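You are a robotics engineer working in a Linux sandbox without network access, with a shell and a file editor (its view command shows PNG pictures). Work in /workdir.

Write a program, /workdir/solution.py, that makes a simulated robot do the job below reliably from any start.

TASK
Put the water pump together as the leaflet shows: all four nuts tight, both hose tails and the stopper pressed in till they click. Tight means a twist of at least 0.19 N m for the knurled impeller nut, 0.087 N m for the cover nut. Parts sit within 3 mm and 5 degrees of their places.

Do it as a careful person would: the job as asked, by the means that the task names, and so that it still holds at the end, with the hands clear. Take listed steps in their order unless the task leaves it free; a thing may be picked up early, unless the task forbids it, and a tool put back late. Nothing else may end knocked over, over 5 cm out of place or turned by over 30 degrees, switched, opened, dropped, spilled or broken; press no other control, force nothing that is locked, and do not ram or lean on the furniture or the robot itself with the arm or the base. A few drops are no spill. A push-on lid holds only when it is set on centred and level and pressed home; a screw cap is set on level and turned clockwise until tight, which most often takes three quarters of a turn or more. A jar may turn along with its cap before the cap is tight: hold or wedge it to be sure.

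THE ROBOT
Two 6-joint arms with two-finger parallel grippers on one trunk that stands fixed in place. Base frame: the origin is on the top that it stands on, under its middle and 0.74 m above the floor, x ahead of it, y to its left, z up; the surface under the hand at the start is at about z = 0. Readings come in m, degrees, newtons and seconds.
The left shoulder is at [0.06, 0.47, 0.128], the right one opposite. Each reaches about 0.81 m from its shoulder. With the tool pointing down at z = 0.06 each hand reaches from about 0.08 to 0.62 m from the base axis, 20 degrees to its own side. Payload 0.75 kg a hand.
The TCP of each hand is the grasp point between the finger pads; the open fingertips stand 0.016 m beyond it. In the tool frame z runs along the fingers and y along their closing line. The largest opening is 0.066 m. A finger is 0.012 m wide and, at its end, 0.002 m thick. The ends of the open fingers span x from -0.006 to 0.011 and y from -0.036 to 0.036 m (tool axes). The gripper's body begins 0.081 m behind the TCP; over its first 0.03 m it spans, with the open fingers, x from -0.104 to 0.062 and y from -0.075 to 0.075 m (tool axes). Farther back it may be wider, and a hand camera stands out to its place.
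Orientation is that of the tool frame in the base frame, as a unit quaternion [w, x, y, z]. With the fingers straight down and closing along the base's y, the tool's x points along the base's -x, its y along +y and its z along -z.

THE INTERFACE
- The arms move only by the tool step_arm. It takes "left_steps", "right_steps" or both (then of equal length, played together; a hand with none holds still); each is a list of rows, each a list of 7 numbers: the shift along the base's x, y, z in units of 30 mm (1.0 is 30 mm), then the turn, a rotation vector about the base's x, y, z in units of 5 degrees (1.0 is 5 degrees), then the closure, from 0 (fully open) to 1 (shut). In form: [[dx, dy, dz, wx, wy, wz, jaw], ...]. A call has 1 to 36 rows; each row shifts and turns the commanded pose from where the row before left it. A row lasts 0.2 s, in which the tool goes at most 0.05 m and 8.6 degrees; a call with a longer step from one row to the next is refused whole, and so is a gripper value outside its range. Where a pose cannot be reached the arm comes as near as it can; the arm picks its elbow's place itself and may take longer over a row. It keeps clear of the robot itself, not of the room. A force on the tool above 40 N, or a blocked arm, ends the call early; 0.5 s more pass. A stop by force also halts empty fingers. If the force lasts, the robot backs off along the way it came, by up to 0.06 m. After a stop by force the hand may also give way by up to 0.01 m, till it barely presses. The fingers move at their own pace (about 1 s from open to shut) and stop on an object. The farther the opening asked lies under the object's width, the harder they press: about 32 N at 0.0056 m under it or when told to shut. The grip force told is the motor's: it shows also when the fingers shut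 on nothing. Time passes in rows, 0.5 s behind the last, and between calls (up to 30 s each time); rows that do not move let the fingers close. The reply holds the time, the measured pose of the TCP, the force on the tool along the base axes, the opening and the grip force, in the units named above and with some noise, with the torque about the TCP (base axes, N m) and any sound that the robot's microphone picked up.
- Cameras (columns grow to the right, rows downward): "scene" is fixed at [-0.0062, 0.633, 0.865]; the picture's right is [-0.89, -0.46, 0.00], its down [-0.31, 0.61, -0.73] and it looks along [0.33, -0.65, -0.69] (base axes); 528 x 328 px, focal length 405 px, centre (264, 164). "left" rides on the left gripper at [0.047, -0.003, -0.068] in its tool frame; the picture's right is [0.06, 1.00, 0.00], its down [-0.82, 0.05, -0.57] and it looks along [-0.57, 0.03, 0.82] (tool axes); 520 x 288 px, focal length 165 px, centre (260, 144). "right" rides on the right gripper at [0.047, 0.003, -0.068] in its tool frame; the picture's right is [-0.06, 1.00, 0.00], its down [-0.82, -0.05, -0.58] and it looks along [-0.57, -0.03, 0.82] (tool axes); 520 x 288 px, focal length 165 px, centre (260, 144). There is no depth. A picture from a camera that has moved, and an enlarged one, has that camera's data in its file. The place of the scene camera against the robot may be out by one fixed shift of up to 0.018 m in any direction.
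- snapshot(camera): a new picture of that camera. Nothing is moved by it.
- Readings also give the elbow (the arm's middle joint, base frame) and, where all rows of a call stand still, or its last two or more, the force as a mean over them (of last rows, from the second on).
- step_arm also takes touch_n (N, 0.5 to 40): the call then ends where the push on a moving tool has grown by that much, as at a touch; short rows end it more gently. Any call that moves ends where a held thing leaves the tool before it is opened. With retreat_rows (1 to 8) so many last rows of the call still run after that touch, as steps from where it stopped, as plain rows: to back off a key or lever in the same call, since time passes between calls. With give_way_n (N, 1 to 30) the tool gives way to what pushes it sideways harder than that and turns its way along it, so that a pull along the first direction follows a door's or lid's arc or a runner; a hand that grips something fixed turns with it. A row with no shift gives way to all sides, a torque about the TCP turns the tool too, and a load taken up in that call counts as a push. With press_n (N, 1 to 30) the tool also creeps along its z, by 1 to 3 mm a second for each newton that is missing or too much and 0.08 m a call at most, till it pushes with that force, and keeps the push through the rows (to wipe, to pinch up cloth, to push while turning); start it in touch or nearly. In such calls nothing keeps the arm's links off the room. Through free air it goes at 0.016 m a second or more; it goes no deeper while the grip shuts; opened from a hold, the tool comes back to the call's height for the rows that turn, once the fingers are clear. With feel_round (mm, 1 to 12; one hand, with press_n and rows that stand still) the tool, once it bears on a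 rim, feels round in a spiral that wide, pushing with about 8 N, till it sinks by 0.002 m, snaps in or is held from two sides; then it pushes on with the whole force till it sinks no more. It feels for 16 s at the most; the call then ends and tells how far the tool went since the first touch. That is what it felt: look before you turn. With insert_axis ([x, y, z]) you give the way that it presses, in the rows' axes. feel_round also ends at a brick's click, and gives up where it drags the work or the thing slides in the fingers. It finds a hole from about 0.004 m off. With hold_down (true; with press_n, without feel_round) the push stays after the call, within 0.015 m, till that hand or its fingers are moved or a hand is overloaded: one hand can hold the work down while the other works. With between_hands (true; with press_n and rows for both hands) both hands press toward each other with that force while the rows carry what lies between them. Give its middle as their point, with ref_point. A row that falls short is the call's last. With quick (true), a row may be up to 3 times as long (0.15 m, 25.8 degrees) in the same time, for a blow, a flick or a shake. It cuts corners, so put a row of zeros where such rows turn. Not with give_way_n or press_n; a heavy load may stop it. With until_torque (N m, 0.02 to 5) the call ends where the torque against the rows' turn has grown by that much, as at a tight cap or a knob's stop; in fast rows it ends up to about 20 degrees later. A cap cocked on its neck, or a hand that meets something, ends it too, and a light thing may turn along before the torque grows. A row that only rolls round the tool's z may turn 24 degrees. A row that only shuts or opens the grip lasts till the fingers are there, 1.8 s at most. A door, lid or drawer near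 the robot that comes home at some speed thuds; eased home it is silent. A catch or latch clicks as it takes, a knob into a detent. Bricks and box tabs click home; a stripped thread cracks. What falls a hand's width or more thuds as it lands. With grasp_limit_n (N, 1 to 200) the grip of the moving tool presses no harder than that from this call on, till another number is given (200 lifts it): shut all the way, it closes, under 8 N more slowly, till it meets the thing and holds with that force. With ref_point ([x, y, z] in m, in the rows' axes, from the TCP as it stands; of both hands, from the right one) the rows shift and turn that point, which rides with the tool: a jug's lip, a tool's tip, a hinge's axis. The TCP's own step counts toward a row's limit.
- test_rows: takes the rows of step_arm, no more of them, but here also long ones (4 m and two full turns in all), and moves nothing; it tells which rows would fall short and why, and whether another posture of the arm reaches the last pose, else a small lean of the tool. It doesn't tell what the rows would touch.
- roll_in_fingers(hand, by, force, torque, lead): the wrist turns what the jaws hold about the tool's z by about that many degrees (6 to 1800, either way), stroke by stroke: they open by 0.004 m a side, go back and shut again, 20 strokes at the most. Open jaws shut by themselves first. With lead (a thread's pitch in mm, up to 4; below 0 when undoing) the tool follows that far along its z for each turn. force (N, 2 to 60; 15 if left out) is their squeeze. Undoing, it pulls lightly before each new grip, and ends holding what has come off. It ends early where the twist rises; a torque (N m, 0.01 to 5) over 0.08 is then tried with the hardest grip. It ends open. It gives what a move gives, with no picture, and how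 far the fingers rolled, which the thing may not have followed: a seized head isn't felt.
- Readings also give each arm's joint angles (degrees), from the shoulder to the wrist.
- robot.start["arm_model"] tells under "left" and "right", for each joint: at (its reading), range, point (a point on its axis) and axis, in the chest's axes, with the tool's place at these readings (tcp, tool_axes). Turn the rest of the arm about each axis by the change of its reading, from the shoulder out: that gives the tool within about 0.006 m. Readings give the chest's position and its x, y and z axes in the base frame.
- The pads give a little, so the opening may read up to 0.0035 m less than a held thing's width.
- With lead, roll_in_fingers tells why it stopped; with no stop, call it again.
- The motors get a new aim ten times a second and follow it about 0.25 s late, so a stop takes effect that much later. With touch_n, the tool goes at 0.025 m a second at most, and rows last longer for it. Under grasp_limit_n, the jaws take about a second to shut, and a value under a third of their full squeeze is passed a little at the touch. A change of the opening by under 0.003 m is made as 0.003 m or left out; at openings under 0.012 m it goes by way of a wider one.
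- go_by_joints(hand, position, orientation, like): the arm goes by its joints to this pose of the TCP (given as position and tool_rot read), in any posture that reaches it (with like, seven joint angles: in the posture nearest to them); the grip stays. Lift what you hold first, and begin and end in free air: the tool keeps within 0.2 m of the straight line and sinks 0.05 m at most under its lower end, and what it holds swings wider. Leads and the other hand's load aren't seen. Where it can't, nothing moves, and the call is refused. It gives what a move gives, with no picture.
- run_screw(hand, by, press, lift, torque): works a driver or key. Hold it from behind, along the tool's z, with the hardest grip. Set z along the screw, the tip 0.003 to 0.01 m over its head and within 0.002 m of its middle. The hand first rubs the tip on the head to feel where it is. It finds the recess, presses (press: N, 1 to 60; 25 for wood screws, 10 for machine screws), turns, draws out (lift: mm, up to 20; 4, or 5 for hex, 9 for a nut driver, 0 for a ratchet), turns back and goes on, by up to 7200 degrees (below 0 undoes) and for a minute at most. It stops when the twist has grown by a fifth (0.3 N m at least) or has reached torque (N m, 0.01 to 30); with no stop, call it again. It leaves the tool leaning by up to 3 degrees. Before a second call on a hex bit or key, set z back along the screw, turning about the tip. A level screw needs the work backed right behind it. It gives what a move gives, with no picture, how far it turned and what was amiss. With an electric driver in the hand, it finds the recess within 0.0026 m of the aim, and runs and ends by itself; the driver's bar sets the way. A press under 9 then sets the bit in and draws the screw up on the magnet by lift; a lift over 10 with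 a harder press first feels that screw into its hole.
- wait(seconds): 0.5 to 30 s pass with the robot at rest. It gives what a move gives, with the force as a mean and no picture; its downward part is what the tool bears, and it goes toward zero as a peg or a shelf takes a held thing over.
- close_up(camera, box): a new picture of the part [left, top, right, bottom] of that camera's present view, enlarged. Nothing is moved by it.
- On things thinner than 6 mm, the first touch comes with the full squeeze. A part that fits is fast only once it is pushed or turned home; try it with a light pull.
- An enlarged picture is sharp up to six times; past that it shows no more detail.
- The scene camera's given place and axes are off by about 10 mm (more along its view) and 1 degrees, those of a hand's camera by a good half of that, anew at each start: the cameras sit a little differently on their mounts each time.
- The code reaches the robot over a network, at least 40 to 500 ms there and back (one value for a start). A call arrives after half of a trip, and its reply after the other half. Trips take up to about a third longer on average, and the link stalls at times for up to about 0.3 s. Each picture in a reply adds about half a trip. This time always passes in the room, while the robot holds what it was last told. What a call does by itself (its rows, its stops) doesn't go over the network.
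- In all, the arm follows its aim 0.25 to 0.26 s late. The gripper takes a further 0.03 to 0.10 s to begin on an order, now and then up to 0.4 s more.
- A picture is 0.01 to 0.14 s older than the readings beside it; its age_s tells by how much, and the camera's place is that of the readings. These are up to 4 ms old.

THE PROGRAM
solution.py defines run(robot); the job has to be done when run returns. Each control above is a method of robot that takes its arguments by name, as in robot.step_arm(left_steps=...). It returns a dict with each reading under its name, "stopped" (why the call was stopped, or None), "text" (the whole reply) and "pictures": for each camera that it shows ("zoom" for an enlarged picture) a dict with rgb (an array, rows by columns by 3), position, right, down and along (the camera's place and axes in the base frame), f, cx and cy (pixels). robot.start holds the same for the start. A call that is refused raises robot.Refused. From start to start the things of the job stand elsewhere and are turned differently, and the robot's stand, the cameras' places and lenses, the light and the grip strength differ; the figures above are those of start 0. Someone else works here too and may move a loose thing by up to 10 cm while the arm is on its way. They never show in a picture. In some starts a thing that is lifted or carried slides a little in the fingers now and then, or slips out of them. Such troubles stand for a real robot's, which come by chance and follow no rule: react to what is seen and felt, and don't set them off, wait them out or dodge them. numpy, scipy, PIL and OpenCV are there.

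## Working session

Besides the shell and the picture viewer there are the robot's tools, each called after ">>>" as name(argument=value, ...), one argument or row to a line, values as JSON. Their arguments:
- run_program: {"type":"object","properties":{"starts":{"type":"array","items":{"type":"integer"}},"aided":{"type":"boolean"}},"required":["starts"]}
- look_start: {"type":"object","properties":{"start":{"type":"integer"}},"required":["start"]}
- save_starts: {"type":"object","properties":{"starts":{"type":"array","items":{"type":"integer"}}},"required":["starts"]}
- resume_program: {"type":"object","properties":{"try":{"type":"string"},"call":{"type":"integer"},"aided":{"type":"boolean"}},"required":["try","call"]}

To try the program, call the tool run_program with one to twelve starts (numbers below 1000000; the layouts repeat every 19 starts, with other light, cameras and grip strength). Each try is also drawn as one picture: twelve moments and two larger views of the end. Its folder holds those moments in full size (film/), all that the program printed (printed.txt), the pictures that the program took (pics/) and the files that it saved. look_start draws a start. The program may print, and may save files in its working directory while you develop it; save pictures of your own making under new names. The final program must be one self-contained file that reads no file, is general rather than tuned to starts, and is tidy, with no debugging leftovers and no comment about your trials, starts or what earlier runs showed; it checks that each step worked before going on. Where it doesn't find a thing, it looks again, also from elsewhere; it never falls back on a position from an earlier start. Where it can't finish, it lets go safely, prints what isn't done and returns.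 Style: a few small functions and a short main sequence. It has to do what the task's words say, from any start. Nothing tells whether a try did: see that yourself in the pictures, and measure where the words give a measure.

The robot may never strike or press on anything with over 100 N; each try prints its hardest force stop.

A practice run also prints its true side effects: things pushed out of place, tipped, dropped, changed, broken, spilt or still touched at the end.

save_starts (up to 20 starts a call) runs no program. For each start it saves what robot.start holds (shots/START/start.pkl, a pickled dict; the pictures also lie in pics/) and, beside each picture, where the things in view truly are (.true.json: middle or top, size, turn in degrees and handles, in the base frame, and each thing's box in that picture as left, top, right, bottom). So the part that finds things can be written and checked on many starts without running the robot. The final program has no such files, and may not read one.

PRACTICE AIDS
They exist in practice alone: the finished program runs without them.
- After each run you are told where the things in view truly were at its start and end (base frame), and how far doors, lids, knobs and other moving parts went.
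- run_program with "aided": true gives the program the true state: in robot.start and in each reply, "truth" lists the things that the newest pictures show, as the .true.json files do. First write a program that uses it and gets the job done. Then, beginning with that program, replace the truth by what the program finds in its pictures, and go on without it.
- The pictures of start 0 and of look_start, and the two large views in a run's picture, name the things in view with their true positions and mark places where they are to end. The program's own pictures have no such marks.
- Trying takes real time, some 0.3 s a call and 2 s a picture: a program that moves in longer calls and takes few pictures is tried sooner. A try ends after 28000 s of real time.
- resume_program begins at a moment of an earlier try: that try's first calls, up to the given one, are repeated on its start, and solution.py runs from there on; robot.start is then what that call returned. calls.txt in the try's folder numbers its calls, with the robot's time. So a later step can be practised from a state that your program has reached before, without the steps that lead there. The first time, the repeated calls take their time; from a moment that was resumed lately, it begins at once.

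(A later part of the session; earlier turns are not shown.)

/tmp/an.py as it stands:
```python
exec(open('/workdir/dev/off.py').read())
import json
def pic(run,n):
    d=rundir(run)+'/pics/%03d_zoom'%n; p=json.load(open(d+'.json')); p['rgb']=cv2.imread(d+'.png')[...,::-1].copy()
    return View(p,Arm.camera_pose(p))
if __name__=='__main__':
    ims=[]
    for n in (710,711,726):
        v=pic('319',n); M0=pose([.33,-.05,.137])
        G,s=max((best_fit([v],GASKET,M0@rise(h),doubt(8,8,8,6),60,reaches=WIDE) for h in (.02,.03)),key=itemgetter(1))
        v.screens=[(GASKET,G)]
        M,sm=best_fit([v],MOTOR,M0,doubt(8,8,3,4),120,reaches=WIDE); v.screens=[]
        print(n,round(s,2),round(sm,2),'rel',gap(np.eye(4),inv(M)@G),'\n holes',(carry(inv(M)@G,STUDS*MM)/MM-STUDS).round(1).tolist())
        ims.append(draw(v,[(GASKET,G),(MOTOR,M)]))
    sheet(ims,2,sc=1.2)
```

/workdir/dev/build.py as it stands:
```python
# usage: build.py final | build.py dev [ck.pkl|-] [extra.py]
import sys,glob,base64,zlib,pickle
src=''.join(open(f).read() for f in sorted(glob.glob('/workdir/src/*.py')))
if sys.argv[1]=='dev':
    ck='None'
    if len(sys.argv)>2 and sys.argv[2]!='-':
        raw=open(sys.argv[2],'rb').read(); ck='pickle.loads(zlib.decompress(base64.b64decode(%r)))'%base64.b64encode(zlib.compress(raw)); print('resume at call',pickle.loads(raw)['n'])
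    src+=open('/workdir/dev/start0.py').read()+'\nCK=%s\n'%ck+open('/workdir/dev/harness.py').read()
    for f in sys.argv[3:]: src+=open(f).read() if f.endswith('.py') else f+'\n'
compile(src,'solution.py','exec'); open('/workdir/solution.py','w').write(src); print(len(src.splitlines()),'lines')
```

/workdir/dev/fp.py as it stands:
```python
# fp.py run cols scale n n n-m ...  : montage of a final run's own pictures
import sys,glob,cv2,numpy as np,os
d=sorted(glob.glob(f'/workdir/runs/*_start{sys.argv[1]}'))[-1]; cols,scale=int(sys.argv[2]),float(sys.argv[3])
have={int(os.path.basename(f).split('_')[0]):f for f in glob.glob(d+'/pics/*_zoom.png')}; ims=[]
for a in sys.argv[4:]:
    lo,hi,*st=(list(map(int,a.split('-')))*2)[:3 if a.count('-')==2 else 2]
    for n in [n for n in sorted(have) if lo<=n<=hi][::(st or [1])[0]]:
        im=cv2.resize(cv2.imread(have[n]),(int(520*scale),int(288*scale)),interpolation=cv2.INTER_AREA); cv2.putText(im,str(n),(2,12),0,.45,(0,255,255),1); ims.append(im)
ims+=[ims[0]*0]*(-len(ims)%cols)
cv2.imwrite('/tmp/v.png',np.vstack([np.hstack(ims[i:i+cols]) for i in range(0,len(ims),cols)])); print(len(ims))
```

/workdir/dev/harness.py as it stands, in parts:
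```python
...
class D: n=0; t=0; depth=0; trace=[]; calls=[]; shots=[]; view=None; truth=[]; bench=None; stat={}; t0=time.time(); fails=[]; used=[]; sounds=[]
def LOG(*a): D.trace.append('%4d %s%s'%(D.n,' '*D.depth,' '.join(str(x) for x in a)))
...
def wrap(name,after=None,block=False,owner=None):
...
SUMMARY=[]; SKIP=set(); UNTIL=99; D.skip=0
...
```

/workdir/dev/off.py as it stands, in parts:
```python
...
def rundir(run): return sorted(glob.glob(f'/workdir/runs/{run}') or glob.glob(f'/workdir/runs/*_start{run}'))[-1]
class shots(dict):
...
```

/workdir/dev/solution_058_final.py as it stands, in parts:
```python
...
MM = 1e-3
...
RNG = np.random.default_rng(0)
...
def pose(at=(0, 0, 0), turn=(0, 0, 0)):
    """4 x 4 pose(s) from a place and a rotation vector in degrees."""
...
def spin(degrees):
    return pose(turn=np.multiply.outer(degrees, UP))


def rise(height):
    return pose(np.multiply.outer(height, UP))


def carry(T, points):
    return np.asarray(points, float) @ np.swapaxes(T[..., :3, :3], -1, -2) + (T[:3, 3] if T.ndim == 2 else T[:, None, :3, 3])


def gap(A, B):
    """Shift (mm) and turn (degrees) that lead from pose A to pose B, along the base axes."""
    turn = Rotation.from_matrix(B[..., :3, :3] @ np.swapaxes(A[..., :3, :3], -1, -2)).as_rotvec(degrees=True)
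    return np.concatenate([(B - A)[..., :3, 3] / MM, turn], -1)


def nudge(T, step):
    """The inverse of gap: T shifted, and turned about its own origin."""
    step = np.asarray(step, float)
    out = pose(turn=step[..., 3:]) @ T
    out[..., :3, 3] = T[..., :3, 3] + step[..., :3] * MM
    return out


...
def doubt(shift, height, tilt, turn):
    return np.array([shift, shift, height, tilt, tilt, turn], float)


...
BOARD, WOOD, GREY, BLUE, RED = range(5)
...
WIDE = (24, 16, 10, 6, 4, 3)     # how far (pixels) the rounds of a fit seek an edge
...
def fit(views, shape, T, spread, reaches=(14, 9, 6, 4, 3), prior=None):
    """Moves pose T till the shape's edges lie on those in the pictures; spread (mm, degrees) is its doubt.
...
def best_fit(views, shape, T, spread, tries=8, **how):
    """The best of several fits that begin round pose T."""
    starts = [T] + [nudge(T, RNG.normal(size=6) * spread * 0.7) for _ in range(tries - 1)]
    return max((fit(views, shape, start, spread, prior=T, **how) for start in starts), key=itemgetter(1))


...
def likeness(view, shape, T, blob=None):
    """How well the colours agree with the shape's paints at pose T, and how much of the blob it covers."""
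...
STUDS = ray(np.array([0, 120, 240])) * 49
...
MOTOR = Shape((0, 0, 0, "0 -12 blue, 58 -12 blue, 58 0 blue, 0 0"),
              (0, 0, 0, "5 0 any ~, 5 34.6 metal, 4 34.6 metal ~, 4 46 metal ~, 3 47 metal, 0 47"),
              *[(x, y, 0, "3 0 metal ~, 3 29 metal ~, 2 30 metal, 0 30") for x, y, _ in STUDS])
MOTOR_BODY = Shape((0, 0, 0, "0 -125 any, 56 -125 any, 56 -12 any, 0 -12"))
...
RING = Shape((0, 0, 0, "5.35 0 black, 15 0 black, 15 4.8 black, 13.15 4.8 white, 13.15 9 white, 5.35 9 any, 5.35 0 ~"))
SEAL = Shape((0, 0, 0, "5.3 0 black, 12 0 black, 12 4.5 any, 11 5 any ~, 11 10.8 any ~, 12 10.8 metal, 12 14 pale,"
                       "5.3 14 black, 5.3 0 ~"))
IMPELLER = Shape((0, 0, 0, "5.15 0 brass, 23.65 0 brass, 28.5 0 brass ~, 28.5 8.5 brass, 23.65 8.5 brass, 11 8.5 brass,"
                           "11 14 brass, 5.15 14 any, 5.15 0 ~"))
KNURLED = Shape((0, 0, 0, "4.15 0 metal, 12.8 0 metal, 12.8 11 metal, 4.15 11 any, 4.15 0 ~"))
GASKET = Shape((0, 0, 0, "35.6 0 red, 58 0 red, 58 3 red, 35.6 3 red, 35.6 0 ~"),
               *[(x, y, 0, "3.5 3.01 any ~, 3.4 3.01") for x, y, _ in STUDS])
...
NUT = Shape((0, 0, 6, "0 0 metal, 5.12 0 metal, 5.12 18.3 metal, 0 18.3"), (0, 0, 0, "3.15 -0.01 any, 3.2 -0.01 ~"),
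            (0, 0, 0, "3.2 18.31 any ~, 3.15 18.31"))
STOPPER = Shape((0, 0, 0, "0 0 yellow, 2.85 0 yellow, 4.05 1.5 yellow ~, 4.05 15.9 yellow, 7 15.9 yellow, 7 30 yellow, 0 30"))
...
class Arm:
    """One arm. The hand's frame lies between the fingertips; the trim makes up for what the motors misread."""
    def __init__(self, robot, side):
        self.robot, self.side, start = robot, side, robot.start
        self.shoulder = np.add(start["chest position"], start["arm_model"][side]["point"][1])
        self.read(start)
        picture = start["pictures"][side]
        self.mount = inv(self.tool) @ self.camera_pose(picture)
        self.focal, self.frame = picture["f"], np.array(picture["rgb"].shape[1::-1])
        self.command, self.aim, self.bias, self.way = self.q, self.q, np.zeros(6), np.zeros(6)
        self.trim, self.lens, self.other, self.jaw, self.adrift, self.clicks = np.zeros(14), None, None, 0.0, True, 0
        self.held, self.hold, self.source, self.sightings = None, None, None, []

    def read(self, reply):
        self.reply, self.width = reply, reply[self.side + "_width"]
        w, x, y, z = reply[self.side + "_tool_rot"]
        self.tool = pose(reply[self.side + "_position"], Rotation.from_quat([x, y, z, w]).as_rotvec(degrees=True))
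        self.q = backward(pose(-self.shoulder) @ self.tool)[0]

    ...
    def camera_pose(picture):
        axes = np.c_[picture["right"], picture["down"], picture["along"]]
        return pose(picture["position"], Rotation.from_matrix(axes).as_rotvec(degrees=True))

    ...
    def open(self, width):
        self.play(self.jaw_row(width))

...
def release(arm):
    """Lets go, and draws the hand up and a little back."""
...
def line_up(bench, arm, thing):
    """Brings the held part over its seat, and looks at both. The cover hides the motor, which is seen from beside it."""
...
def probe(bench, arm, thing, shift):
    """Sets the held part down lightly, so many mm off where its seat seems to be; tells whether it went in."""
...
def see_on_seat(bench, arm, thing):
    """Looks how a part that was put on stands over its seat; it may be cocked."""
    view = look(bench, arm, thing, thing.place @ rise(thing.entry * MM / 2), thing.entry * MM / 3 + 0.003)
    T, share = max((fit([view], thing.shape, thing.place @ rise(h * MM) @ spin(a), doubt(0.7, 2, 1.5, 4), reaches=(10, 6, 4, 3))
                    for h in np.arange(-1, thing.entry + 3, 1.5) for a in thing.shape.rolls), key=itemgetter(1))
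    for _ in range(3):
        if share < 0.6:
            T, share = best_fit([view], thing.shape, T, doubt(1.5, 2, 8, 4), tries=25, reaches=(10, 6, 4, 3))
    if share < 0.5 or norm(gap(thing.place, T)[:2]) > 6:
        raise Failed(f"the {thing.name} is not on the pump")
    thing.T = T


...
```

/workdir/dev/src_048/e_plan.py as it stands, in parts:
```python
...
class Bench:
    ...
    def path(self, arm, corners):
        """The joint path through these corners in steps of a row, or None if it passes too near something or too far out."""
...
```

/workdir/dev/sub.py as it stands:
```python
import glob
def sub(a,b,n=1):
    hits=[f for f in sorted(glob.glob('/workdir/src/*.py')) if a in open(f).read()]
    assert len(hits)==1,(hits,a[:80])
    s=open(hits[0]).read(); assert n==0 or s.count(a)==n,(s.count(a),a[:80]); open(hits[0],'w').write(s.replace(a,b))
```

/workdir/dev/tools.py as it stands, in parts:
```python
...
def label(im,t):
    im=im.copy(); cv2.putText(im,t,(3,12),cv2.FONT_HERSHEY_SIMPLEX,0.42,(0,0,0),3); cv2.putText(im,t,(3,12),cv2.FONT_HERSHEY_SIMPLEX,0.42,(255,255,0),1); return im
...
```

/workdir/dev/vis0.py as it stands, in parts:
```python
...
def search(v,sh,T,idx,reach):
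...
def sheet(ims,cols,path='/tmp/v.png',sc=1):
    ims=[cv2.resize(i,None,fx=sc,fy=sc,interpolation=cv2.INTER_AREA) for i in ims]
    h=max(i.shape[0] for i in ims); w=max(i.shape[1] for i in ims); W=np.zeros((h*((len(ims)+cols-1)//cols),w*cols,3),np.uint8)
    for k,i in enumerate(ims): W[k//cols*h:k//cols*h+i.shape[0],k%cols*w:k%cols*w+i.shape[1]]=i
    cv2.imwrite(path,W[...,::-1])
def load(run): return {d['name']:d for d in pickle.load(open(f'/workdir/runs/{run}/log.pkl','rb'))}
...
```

View /tmp/v.png

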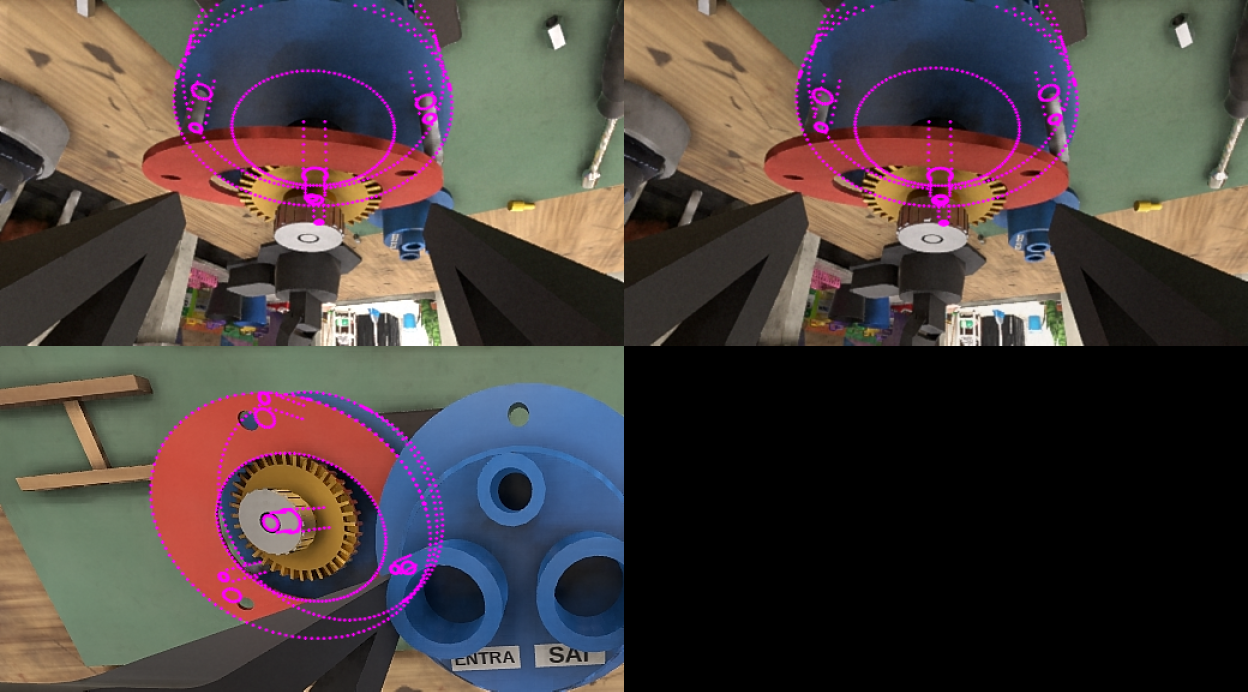

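```bash
cd /workdir && cat > /tmp/an2.py <<'E'
__name__='x'; exec(open('/tmp/an.py').read())
import os
v=pic('319',711); M0=pose([.33,-.05,.137])
M,sm=best_fit([v],MOTOR,M0,doubt(8,8,3,4),150,reaches=WIDE)
v.screens=[(MOTOR_BODY,M),(MOTOR,M),(RING,M),(SEAL,M@rise(.009)),(IMPELLER,M@rise(.023)),(KNURLED,M@rise(.037))]
for rep in range(3):
    T,share=max((fit([v],GASKET,M@rise(h*MM),doubt(.7,2,1.5,4),reaches=(10,6,4,3)) for h in np.arange(-1,33,1.5)),key=itemgetter(1))
    for _ in range(3):
        if share<.6: T,share=best_fit([v],GASKET,T,doubt(1.5,2,8,4),tries=25,reaches=(10,6,4,3))
    print('319: motor',round(sm,2),'gasket share',round(share,2),gap(M,T),'likeness',round(likeness(v,GASKET,T)[0],2))
L=[]
for d in sorted(glob.glob('/workdir/runs/0[45]*_start*')):
    if not os.path.exists(d+'/shots0.pkl') or os.path.basename(d)[:3]<'049': continue
    S=shots(os.path.basename(d))
    for n,r in S.items():
        if r['tag'].startswith('seat gasket'):
            T,s=r['fits']['GASKET']; L.append((round(float(likeness(S[n],GASKET,T)[0]),2),round(float(s),2),os.path.basename(d),n))
L.sort(); print(len(L),L[:8],sorted(l[1] for l in L)[:8])
E
OMP_NUM_THREADS=1 python3 /tmp/an2.py
```

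```text
319: motor 0.36 gasket share 0.37 [-0.01 -0.45  4.28 -0.9  -2.59 -0.4 ] likeness 0.13
319: motor 0.36 gasket share 0.37 [-0.03 -0.49  4.36 -1.14 -2.53 -1.46] likeness 0.13
319: motor 0.36 gasket share 0.37 [-0.03 -0.5   4.32 -1.09 -2.52 -0.94] likeness 0.13
60 [(0.95, 0.9, '053_start268', 882), (0.96, 0.65, '057_start513', 248), (0.96, 0.84, '053_start232', 470), (0.96, 0.87, '057_start514', 246), (0.97, 0.62, '057_start523', 253), (0.97, 0.83, '057_start303', 284), (0.97, 0.84, '049_start105', 511), (0.97, 0.84, '052_start213', 546)] [0.62, 0.65, 0.83, 0.84, 0.84, 0.84, 0.84, 0.84]
```

```bash
cd /workdir && python3 - <<'E'
import cv2,numpy as np,glob,os
ims=[]
for s in (312,313,314,315,316,317,318,320,321,322,323):
    fs=sorted(glob.glob(f'runs/058_start{s}/pics/*_zoom.png'),key=lambda f:int(os.path.basename(f).split('_')[0]))
    e=cv2.imread(sorted(glob.glob(f'runs/058_start{s}/film/*'))[-1])
    b=(e[...,0].astype(int)-e[...,2]>40).astype(np.uint8); n,l,st,c=cv2.connectedComponentsWithStats(cv2.dilate(b,np.ones((7,7)))); k=1+st[1:,4].argmax(); x,y=c[k].astype(int); r=e.shape[1]//16
    im=cv2.resize(e[max(y-r-8,0):y+r-8,x-r:x+r],(320,320),interpolation=cv2.INTER_CUBIC); cv2.putText(im,str(s),(2,14),0,.5,(0,255,255),1); ims.append(im)
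ims.append(ims[0]*0)
cv2.imwrite('/tmp/v.png',np.vstack([np.hstack(ims[i:i+4]) for i in (0,4,8)]))
E
```

```text
(no output)
```

View /tmp/v.png

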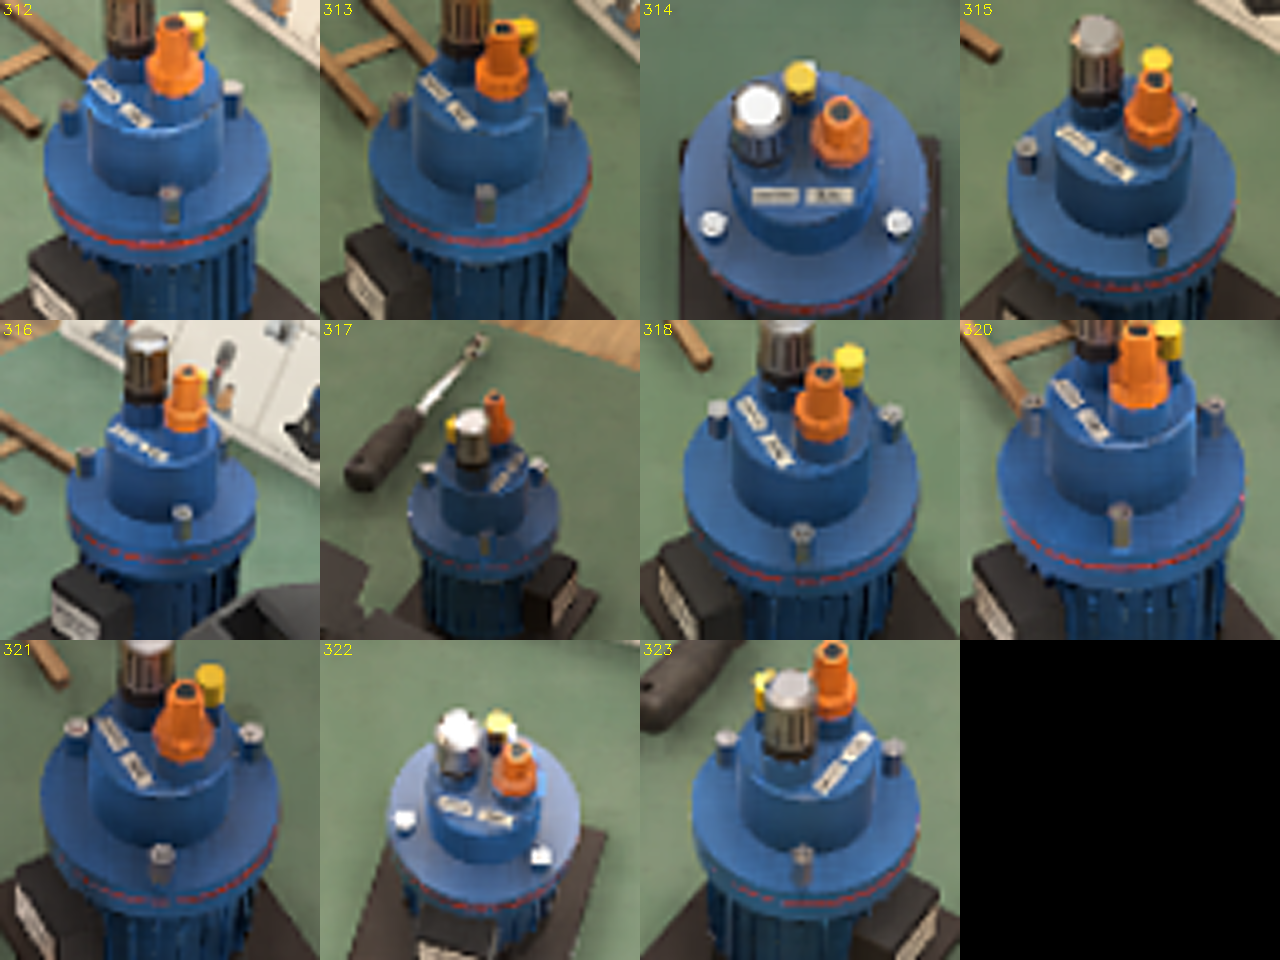

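```bash
cd /workdir && cat > /tmp/an3.py <<'E'
__name__='x'; exec(open('/tmp/an.py').read())
import os,re
v=pic('319',711); M0=pose([.33,-.05,.137])
M,sm=best_fit([v],MOTOR,M0,doubt(8,8,3,4),150,reaches=WIDE)
v.screens=[(MOTOR_BODY,M),(MOTOR,M),(RING,M),(SEAL,M@rise(.009)),(IMPELLER,M@rise(.023)),(KNURLED,M@rise(.037))]
T,share=best_fit([v],GASKET,M@pose([-.005,.001,.02],[17,-10,0]),doubt(3,3,8,4),200,reaches=WIDE)
v.screens=v.screens[2:]+[(GASKET,T)]; M,sm=best_fit([v],MOTOR,M,doubt(2,2,1,2),50); v.screens=[]
print('319 tipped: motor',round(sm,2),'share',round(share,2),gap(M,T),(carry(inv(M)@T,STUDS*MM)/MM-STUDS).round(1).tolist())
for name in('gasket','cover'):
    R=[]
    for f in sorted(glob.glob('/workdir/runs/0[45]*_start*/trace.txt')):
        if f.split('/')[3][:3]<'049': continue
        for l in open(f):
            m=re.search(r'see_on_seat . '+name+r' (\d\.\d+) \[([^\]]*)\]',l)
            if m: g=np.array(m[2].split(),float); R.append((round(float(norm(g[3:5])),1),round(float(norm(g[:2])),1),float(g[2]),float(m[1]),f.split('/')[3][4:]))
    print(name,len(R),'by tilt',sorted(R)[-9:],'\n by offset',sorted(R,key=lambda r:r[1])[-9:])
# hidden parts
hid={313:'K1',314:'0',315:'K1',316:'01',318:'K1',322:'K1',323:'KS'}
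mot={313:(.33,.15),314:(.33,-.05),315:(.28,0),316:(.28,-.05),318:(.28,.05),322:(.28,0),323:(.33,-.15)}
ims=[]
for s,w in hid.items():
    d=rundir(str(s)); P={int(os.path.basename(f).split('_')[0]):json.load(open(f)) for f in glob.glob(d+'/pics/*_zoom.json')}
    for c in w:
        m=np.r_[mot[s],.137]; 
        if c=='K': p,r=m+[0,0,.0475],KNURLED.radius+.0063
        elif c=='S': p,r=m+[.024,0,.078],STOPPER.radius+.0083
        else: p,r=m+STUDS[int(c)]*MM+[0,0,.0294],NUT.radius+.0095
        good=[]
        for n,j in P.items():
            T=Arm.camera_pose(j); q=carry(inv(T),p); mid=np.array([260-j['cx'],144-j['cy']])/j['f']
            if q[2]>.1 and norm(q[:2]-mid*q[2])<.017 and abs(np.log(144/j['f']*q[2]**2/norm(q)/r))<.3 and q[2]<.24: good.append(n)
        if c=='K': good=[n for n in good if n<700]
        if c in '012': good=[n for n in good if n>600]
        n=max(good); ims.append(label(pic(str(s),n).rgb[:,110:410].copy(),f'{s} {c} {n}'))
sheet(ims,5,sc=.9)
E
OMP_NUM_THREADS=1 python3 /tmp/an3.py
```

```text
319 tipped: motor 0.44 share 0.86 [ -6.99   1.66  27.67  16.15 -14.4    9.27] [[-9.9, 6.4, 40.5], [-14.8, -4.7, 31.9], [1.4, -0.3, 10.1]]
gasket 60 by tilt [(0.5, 0.1, 0.2, 0.87, 'start111'), (0.5, 0.2, -0.2, 0.84, 'start232'), (0.5, 0.6, -0.4, 0.89, 'start403'), (0.5, 0.9, -0.3, 0.83, 'start303'), (0.5, 1.0, -0.4, 0.88, 'start303'), (0.5, 5.7, 29.9, 0.87, 'start516'), (0.6, 0.2, -0.6, 0.91, 'start108'), (1.1, 4.9, 28.8, 0.65, 'start513'), (1.3, 5.7, 28.3, 0.62, 'start523')] 
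 by offset [(0.1, 1.0, 0.1, 0.93, 'start246'), (0.5, 1.0, -0.4, 0.88, 'start303'), (0.2, 2.8, 29.9, 0.88, 'start409'), (0.3, 4.2, 29.6, 0.89, 'start519'), (1.1, 4.9, 28.8, 0.65, 'start513'), (0.2, 5.5, 30.0, 0.87, 'start514'), (0.5, 5.7, 29.9, 0.87, 'start516'), (1.3, 5.7, 28.3, 0.62, 'start523'), (0.1, 5.9, 29.8, 0.91, 'start303')]
cover 52 by tilt [(0.3, 0.7, 0.3, 0.79, 'start514'), (0.3, 0.7, 0.3, 0.8, 'start220'), (0.3, 0.8, 0.5, 0.74, 'start111'), (0.3, 0.9, 0.4, 0.8, 'start108'), (0.3, 1.1, 0.1, 0.79, 'start406'), (0.3, 1.1, 0.1, 0.82, 'start519'), (0.3, 1.1, 0.5, 0.78, 'start217'), (0.3, 1.3, -0.4, 0.67, 'start303'), (0.4, 1.0, 0.1, 0.74, 'start268')] 
 by offset [(0.2, 1.2, -0.2, 0.73, 'start120'), (0.2, 1.3, 0.1, 0.73, 'start105'), (0.1, 1.3, 0.2, 0.78, 'start223'), (0.1, 1.3, 0.1, 0.83, 'start249'), (0.1, 1.3, -0.3, 0.75, 'start245'), (0.1, 1.3, -0.2, 0.76, 'start302'), (0.3, 1.3, -0.4, 0.67, 'start303'), (0.0, 1.4, 0.3, 0.82, 'start247'), (0.2, 1.7, 0.4, 0.75, 'start216')]
```

View /tmp/v.png

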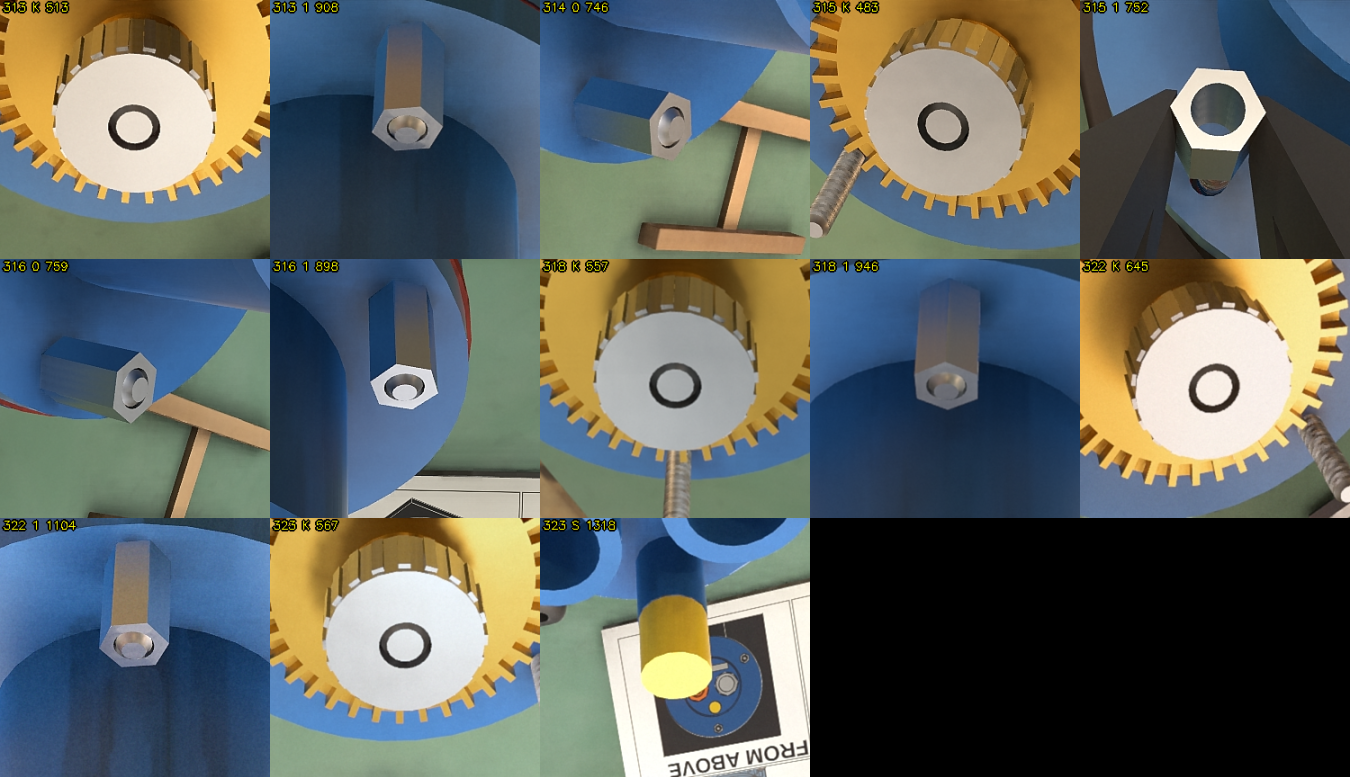

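```bash
cd /workdir && cat > /tmp/an4.py <<'E'
__name__='x'; exec(open('/tmp/an.py').read())
import os
v=pic('319',711); M0=pose([.33,-.05,.137])
M,sm=best_fit([v],MOTOR,M0,doubt(8,8,3,4),150,reaches=WIDE)
def scr(M): return [(MOTOR_BODY,M),(MOTOR,M),(RING,M),(SEAL,M@rise(.009)),(IMPELLER,M@rise(.023)),(KNURLED,M@rise(.037))]
v.screens=scr(M); L=[]
for i in range(900):
    T,s=fit([v],GASKET,nudge(M@rise(RNG.uniform(-.002,.03)),RNG.normal(size=6)*doubt(2,1,8,4)),doubt(1.5,2,8,4),reaches=(10,6,4,3))
    if norm(gap(M,T)[:2])<7 and carry(inv(M)@T,STUDS*MM)[:,2].max()<.030: L.append((round(float(s),2),round(float(likeness(v,GASKET,T)[0]),2),gap(M,T).round(0).tolist()))
print(len(L),sorted(L)[-4:],'\nmost alike',sorted(L,key=lambda l:l[1])[-3:])
# the gasket inspections of the eleven good tries
mot={312:(.28,0),313:(.33,.15),314:(.33,-.05),315:(.28,0),316:(.28,-.05),317:(.28,.05),318:(.28,.05),320:(.33,.05),321:(.28,0),322:(.28,0),323:(.33,-.15)}
for s,m in mot.items():
    d=rundir(str(s)); P={int(os.path.basename(f).split('_')[0]):json.load(open(f)) for f in glob.glob(d+'/pics/*_zoom.json')}; M=pose([*m,.137]); out=[]
    for n in sorted(P):
        if n>400 and n-1 in P and norm(np.subtract(P[n]['position'],[*m,.137]))<.23:
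            w=pic(str(s),n)
            if (w.tints==RED).mean()>.06: out.append(n)
    n=out[-1]; w=pic(str(s),n); w.screens=scr(M)[2:]; T,sh=best_fit([w],GASKET,M,doubt(8,8,3,4),50,reaches=WIDE); w.screens=scr(T@rise(-.0005))
    print(s,n,round(sh,2),round(likeness(w,GASKET,T)[0],2),end=' | ')
E
OMP_NUM_THREADS=1 timeout 200 python3 /tmp/an4.py; python3 dev/fp.py 315 5 0.5 830-900
```

```text
663 [(0.38, 0.22, [1.0, 1.0, 0.0, -17.0, -7.0, -4.0]), (0.38, 0.27, [0.0, 2.0, 4.0, -25.0, -5.0, -3.0]), (0.39, 0.1, [0.0, 0.0, -2.0, 5.0, 4.0, 2.0]), (0.39, 0.11, [0.0, -0.0, -2.0, 6.0, 4.0, 2.0])] 
most alike [(0.32, 0.51, [-4.0, -3.0, -1.0, -5.0, 5.0, 3.0]), (0.18, 0.53, [0.0, -2.0, 15.0, 23.0, -14.0, -1.0]), (0.24, 0.57, [-3.0, -2.0, 1.0, -16.0, 15.0, 1.0])]
312 628 0.82 0.98 | 313 544 0.82 0.98 | 314 574 0.84 0.97 | 315 517 0.83 0.97 | 316 576 0.85 0.98 | 317 569 0.79 0.98 | 318 590 0.81 0.97 | 320 578 0.61 0.97 | 321 557 0.72 0.98 | 322 676 0.82 0.97 | 323 698 0.86 0.97 | 15
```

View /tmp/v.png

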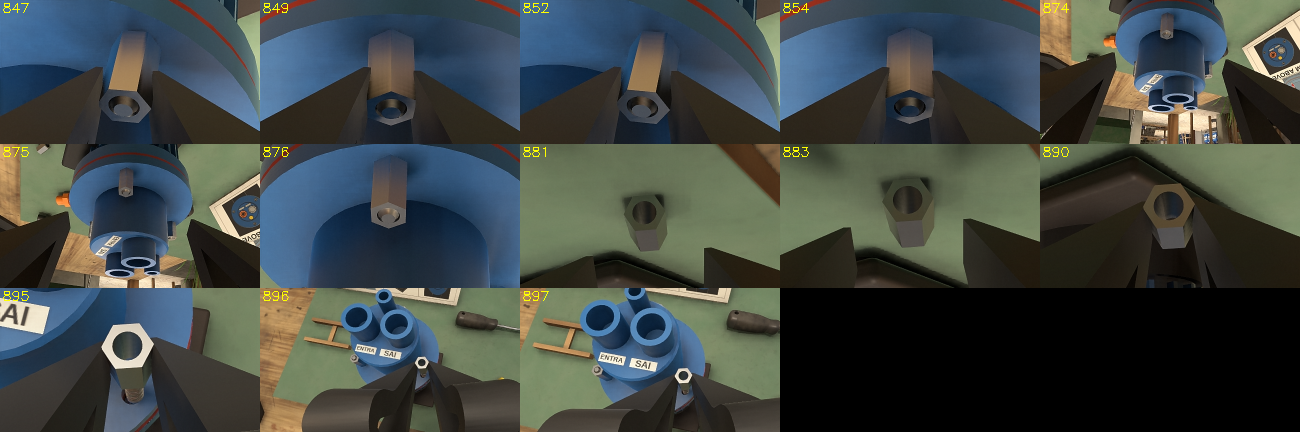

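```bash
cd /workdir && python3 - <<'E'
exec(open('/workdir/dev/sub.py').read())
sub("""    if share < 0.5 or norm(gap(thing.place, T)[:2]) > 6:
""","""    mistaken = thing.shape is GASKET and likeness(view, GASKET, T)[0] < 0.8     # the flange has the same outline
    if share < 0.5 or norm(gap(thing.place, T)[:2]) > 6 or mistaken:
""")
E
cat > dev/tip.py <<'E'
D.tips=[(2,9),(1,-9)]
_put_on=put_on
def put_on(b,arm,th):
    if th.shape is GASKET and D.tips:
        k,a=D.tips.pop(0); line_up(b,arm,th); seat=th.seat
        th.seat=pose(STUDS[k]*MM)@spin(a)@pose(-STUDS[k]*MM)@seat
        try: probe(b,arm,th,np.zeros(3))
        finally: th.seat=seat
        SUMMARY.append('TIP'); LOG('TIP'); th.mounted=True; return release(arm)
    return _put_on(b,arm,th)
wrap('secure',lambda r,*a:str(r))
E
python3 dev/build.py dev runs/057_start513/ck_4.pkl dev/tip.py UNTIL=4 MAXREAL=600 "SKIP.update(['ceramic ring','shaft seal','impeller','impeller nut'])"
```

```text
resume at call 218
2003 lines
```

>>> resume_program(
  try="057_start513",
  call=218,
  aided=true,
)

```text
start 513: the program ran to its end; ended at 745 s after 162 calls; force stops 0; side effects: none; picture: runs/059_start513/film.png
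truly, at the start (base frame, m): ceramic seal ring middle [0.312, 0.094, 0.016], turned -84.0 degrees; sprung shaft seal middle [0.438, 0.002, 0.019], turned -85.0 degrees; brass impeller middle [0.202, 0.141, 0.019], turned 12.0 degrees; pump gasket middle [0.4, 0.095, 0.026], turned -90.0 degrees; pump cover middle [0.364, -0.424, 0.046], turned -46.0 degrees; inlet strainer middle [0.369, -0.277, 0.028], turned 25.0 degrees; knurled impeller nut middle [0.48, -0.179, 0.018], turned 180.0 degrees; cover nut middle [0.282, 0.016, 0.017], turned -177.0 degrees; cover nut middle [0.422, -0.238, 0.017], turned -177.0 degrees; black hose tail middle [0.17, -0.347, 0.014], turned 62.0 degrees; orange hose tail middle [0.491, -0.069, 0.026], turned 33.0 degrees; priming stopper middle [0.203, -0.145, 0.019], turned 133.0 degrees; pump motor middle [0.33, -0.15, 0.098], turned -90.0 degrees; pump work board middle [0.475, -0.15, 0.006], turned -90.0 degrees; nut driver middle [0.5, -0.35, 0.027], turned -90.0 degrees
truly, at the end (base frame, m): ceramic seal ring middle [0.312, 0.094, 0.016], turned -84.0 degrees; sprung shaft seal middle [0.438, 0.002, 0.019], turned -85.0 degrees; brass impeller middle [0.202, 0.141, 0.019], turned 12.0 degrees; pump gasket middle [0.33, -0.149, 0.139], turned -89.0 degrees; pump cover middle [0.364, -0.424, 0.046], turned -46.0 degrees; inlet strainer middle [0.369, -0.277, 0.028], turned 25.0 degrees; knurled impeller nut middle [0.48, -0.179, 0.018], turned 180.0 degrees; cover nut middle [0.282, 0.016, 0.017], turned -177.0 degrees; cover nut middle [0.422, -0.238, 0.017], turned -177.0 degrees; cover nut middle [0.495, -0.133, 0.017], turned -176.0 degrees; black hose tail middle [0.17, -0.347, 0.014], turned 62.0 degrees; orange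 hose tail middle [0.491, -0.069, 0.026], turned 33.0 degrees; priming stopper middle [0.203, -0.145, 0.019], turned 133.0 degrees; nut driver middle [0.5, -0.35, 0.027], turned -90.0 degrees; pump motor middle [0.33, -0.15, 0.098], turned -90.0 degrees
TIP TIP 4:k3p3!10 real 557
```

```bash
cd /workdir && python3 dev/build.py final; grep -E "CK|TIP|!!|recognise|secure|see_on_seat|plan |seek|probe" runs/059_start513/trace.txt | cut -c1-150; diff solution.py dev/solution_058_final.py
```

```text
1848 lines
 218 CK 4 t 0 real 217
 218 plan gasket 0 right lean 31/30 tip [-45.7  10.2  -2.3] open 34
 248 probe r gasket [0. 0. 0.] True [ 0.7  0.6 -3.2  2.1 -2.1] F[-7.5 -7.   3. ]
 248 TIP
 251 secure gasket
 256   !! see_on_seat Failed('the gasket is not on the pump')
 259   !! see_on_seat Failed('the gasket is not on the pump')
 262   !! see_on_seat Failed('the gasket is not on the pump')
 265   !! see_on_seat Failed('the gasket is not on the pump')
 265   !! inspect Failed('the gasket is not on the pump')
 269 seek_on_pump gasket 0
 271  recognise gasket [ 312.6 -139.5] 7097 4 0.89 [ 319.4 -147.3  158.5] true[ 2 -2  1] tilt 21/19
 271 plan gasket 0.333 right lean 20/0 tip [-40.5  23.4  -2.8] open 34
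 299 probe r gasket [0. 0. 0.] False [ 0.5  0.3 -2.  -0.8  0.7] F[-2.3 -4.5 10.3]
 299 TIP
 302 secure gasket
 306   !! see_on_seat Failed('the gasket is not on the pump')
 309   !! see_on_seat Failed('the gasket is not on the pump')
 312   !! see_on_seat Failed('the gasket is not on the pump')
 315   !! see_on_seat Failed('the gasket is not on the pump')
 315   !! inspect Failed('the gasket is not on the pump')
 319 seek_on_pump gasket 0
 321  recognise gasket [ 311.5 -154. ] 6613 4 0.83 [ 318.3 -149.5  158.2] true[ 2 -2  0] tilt 20/20
 321 plan gasket 0.667 right lean 6/15 tip [ 1.  46.8 -2.7] open 34
 365  probe r gasket [0.  0.1 0. ] True [-0.3  1.1 -4.4 -1.1  0.5] F[-3.9 -8.1 -3.2]
 368 secure gasket
 373   see_on_seat r gasket 0.92 [-0.1  1.   0.2  0.1  0.1] true[ 2 -2  0] tilt 0/0
 373 secure gasket True
 380 SUMMARY TIP TIP 4:k3p3!10
1587,1588c1587
<     mistaken = thing.shape is GASKET and likeness(view, GASKET, T)[0] < 0.8     # the flange has the same outline
<     if share < 0.5 or norm(gap(thing.place, T)[:2]) > 6 or mistaken:
---
>     if share < 0.5 or norm(gap(thing.place, T)[:2]) > 6:
```

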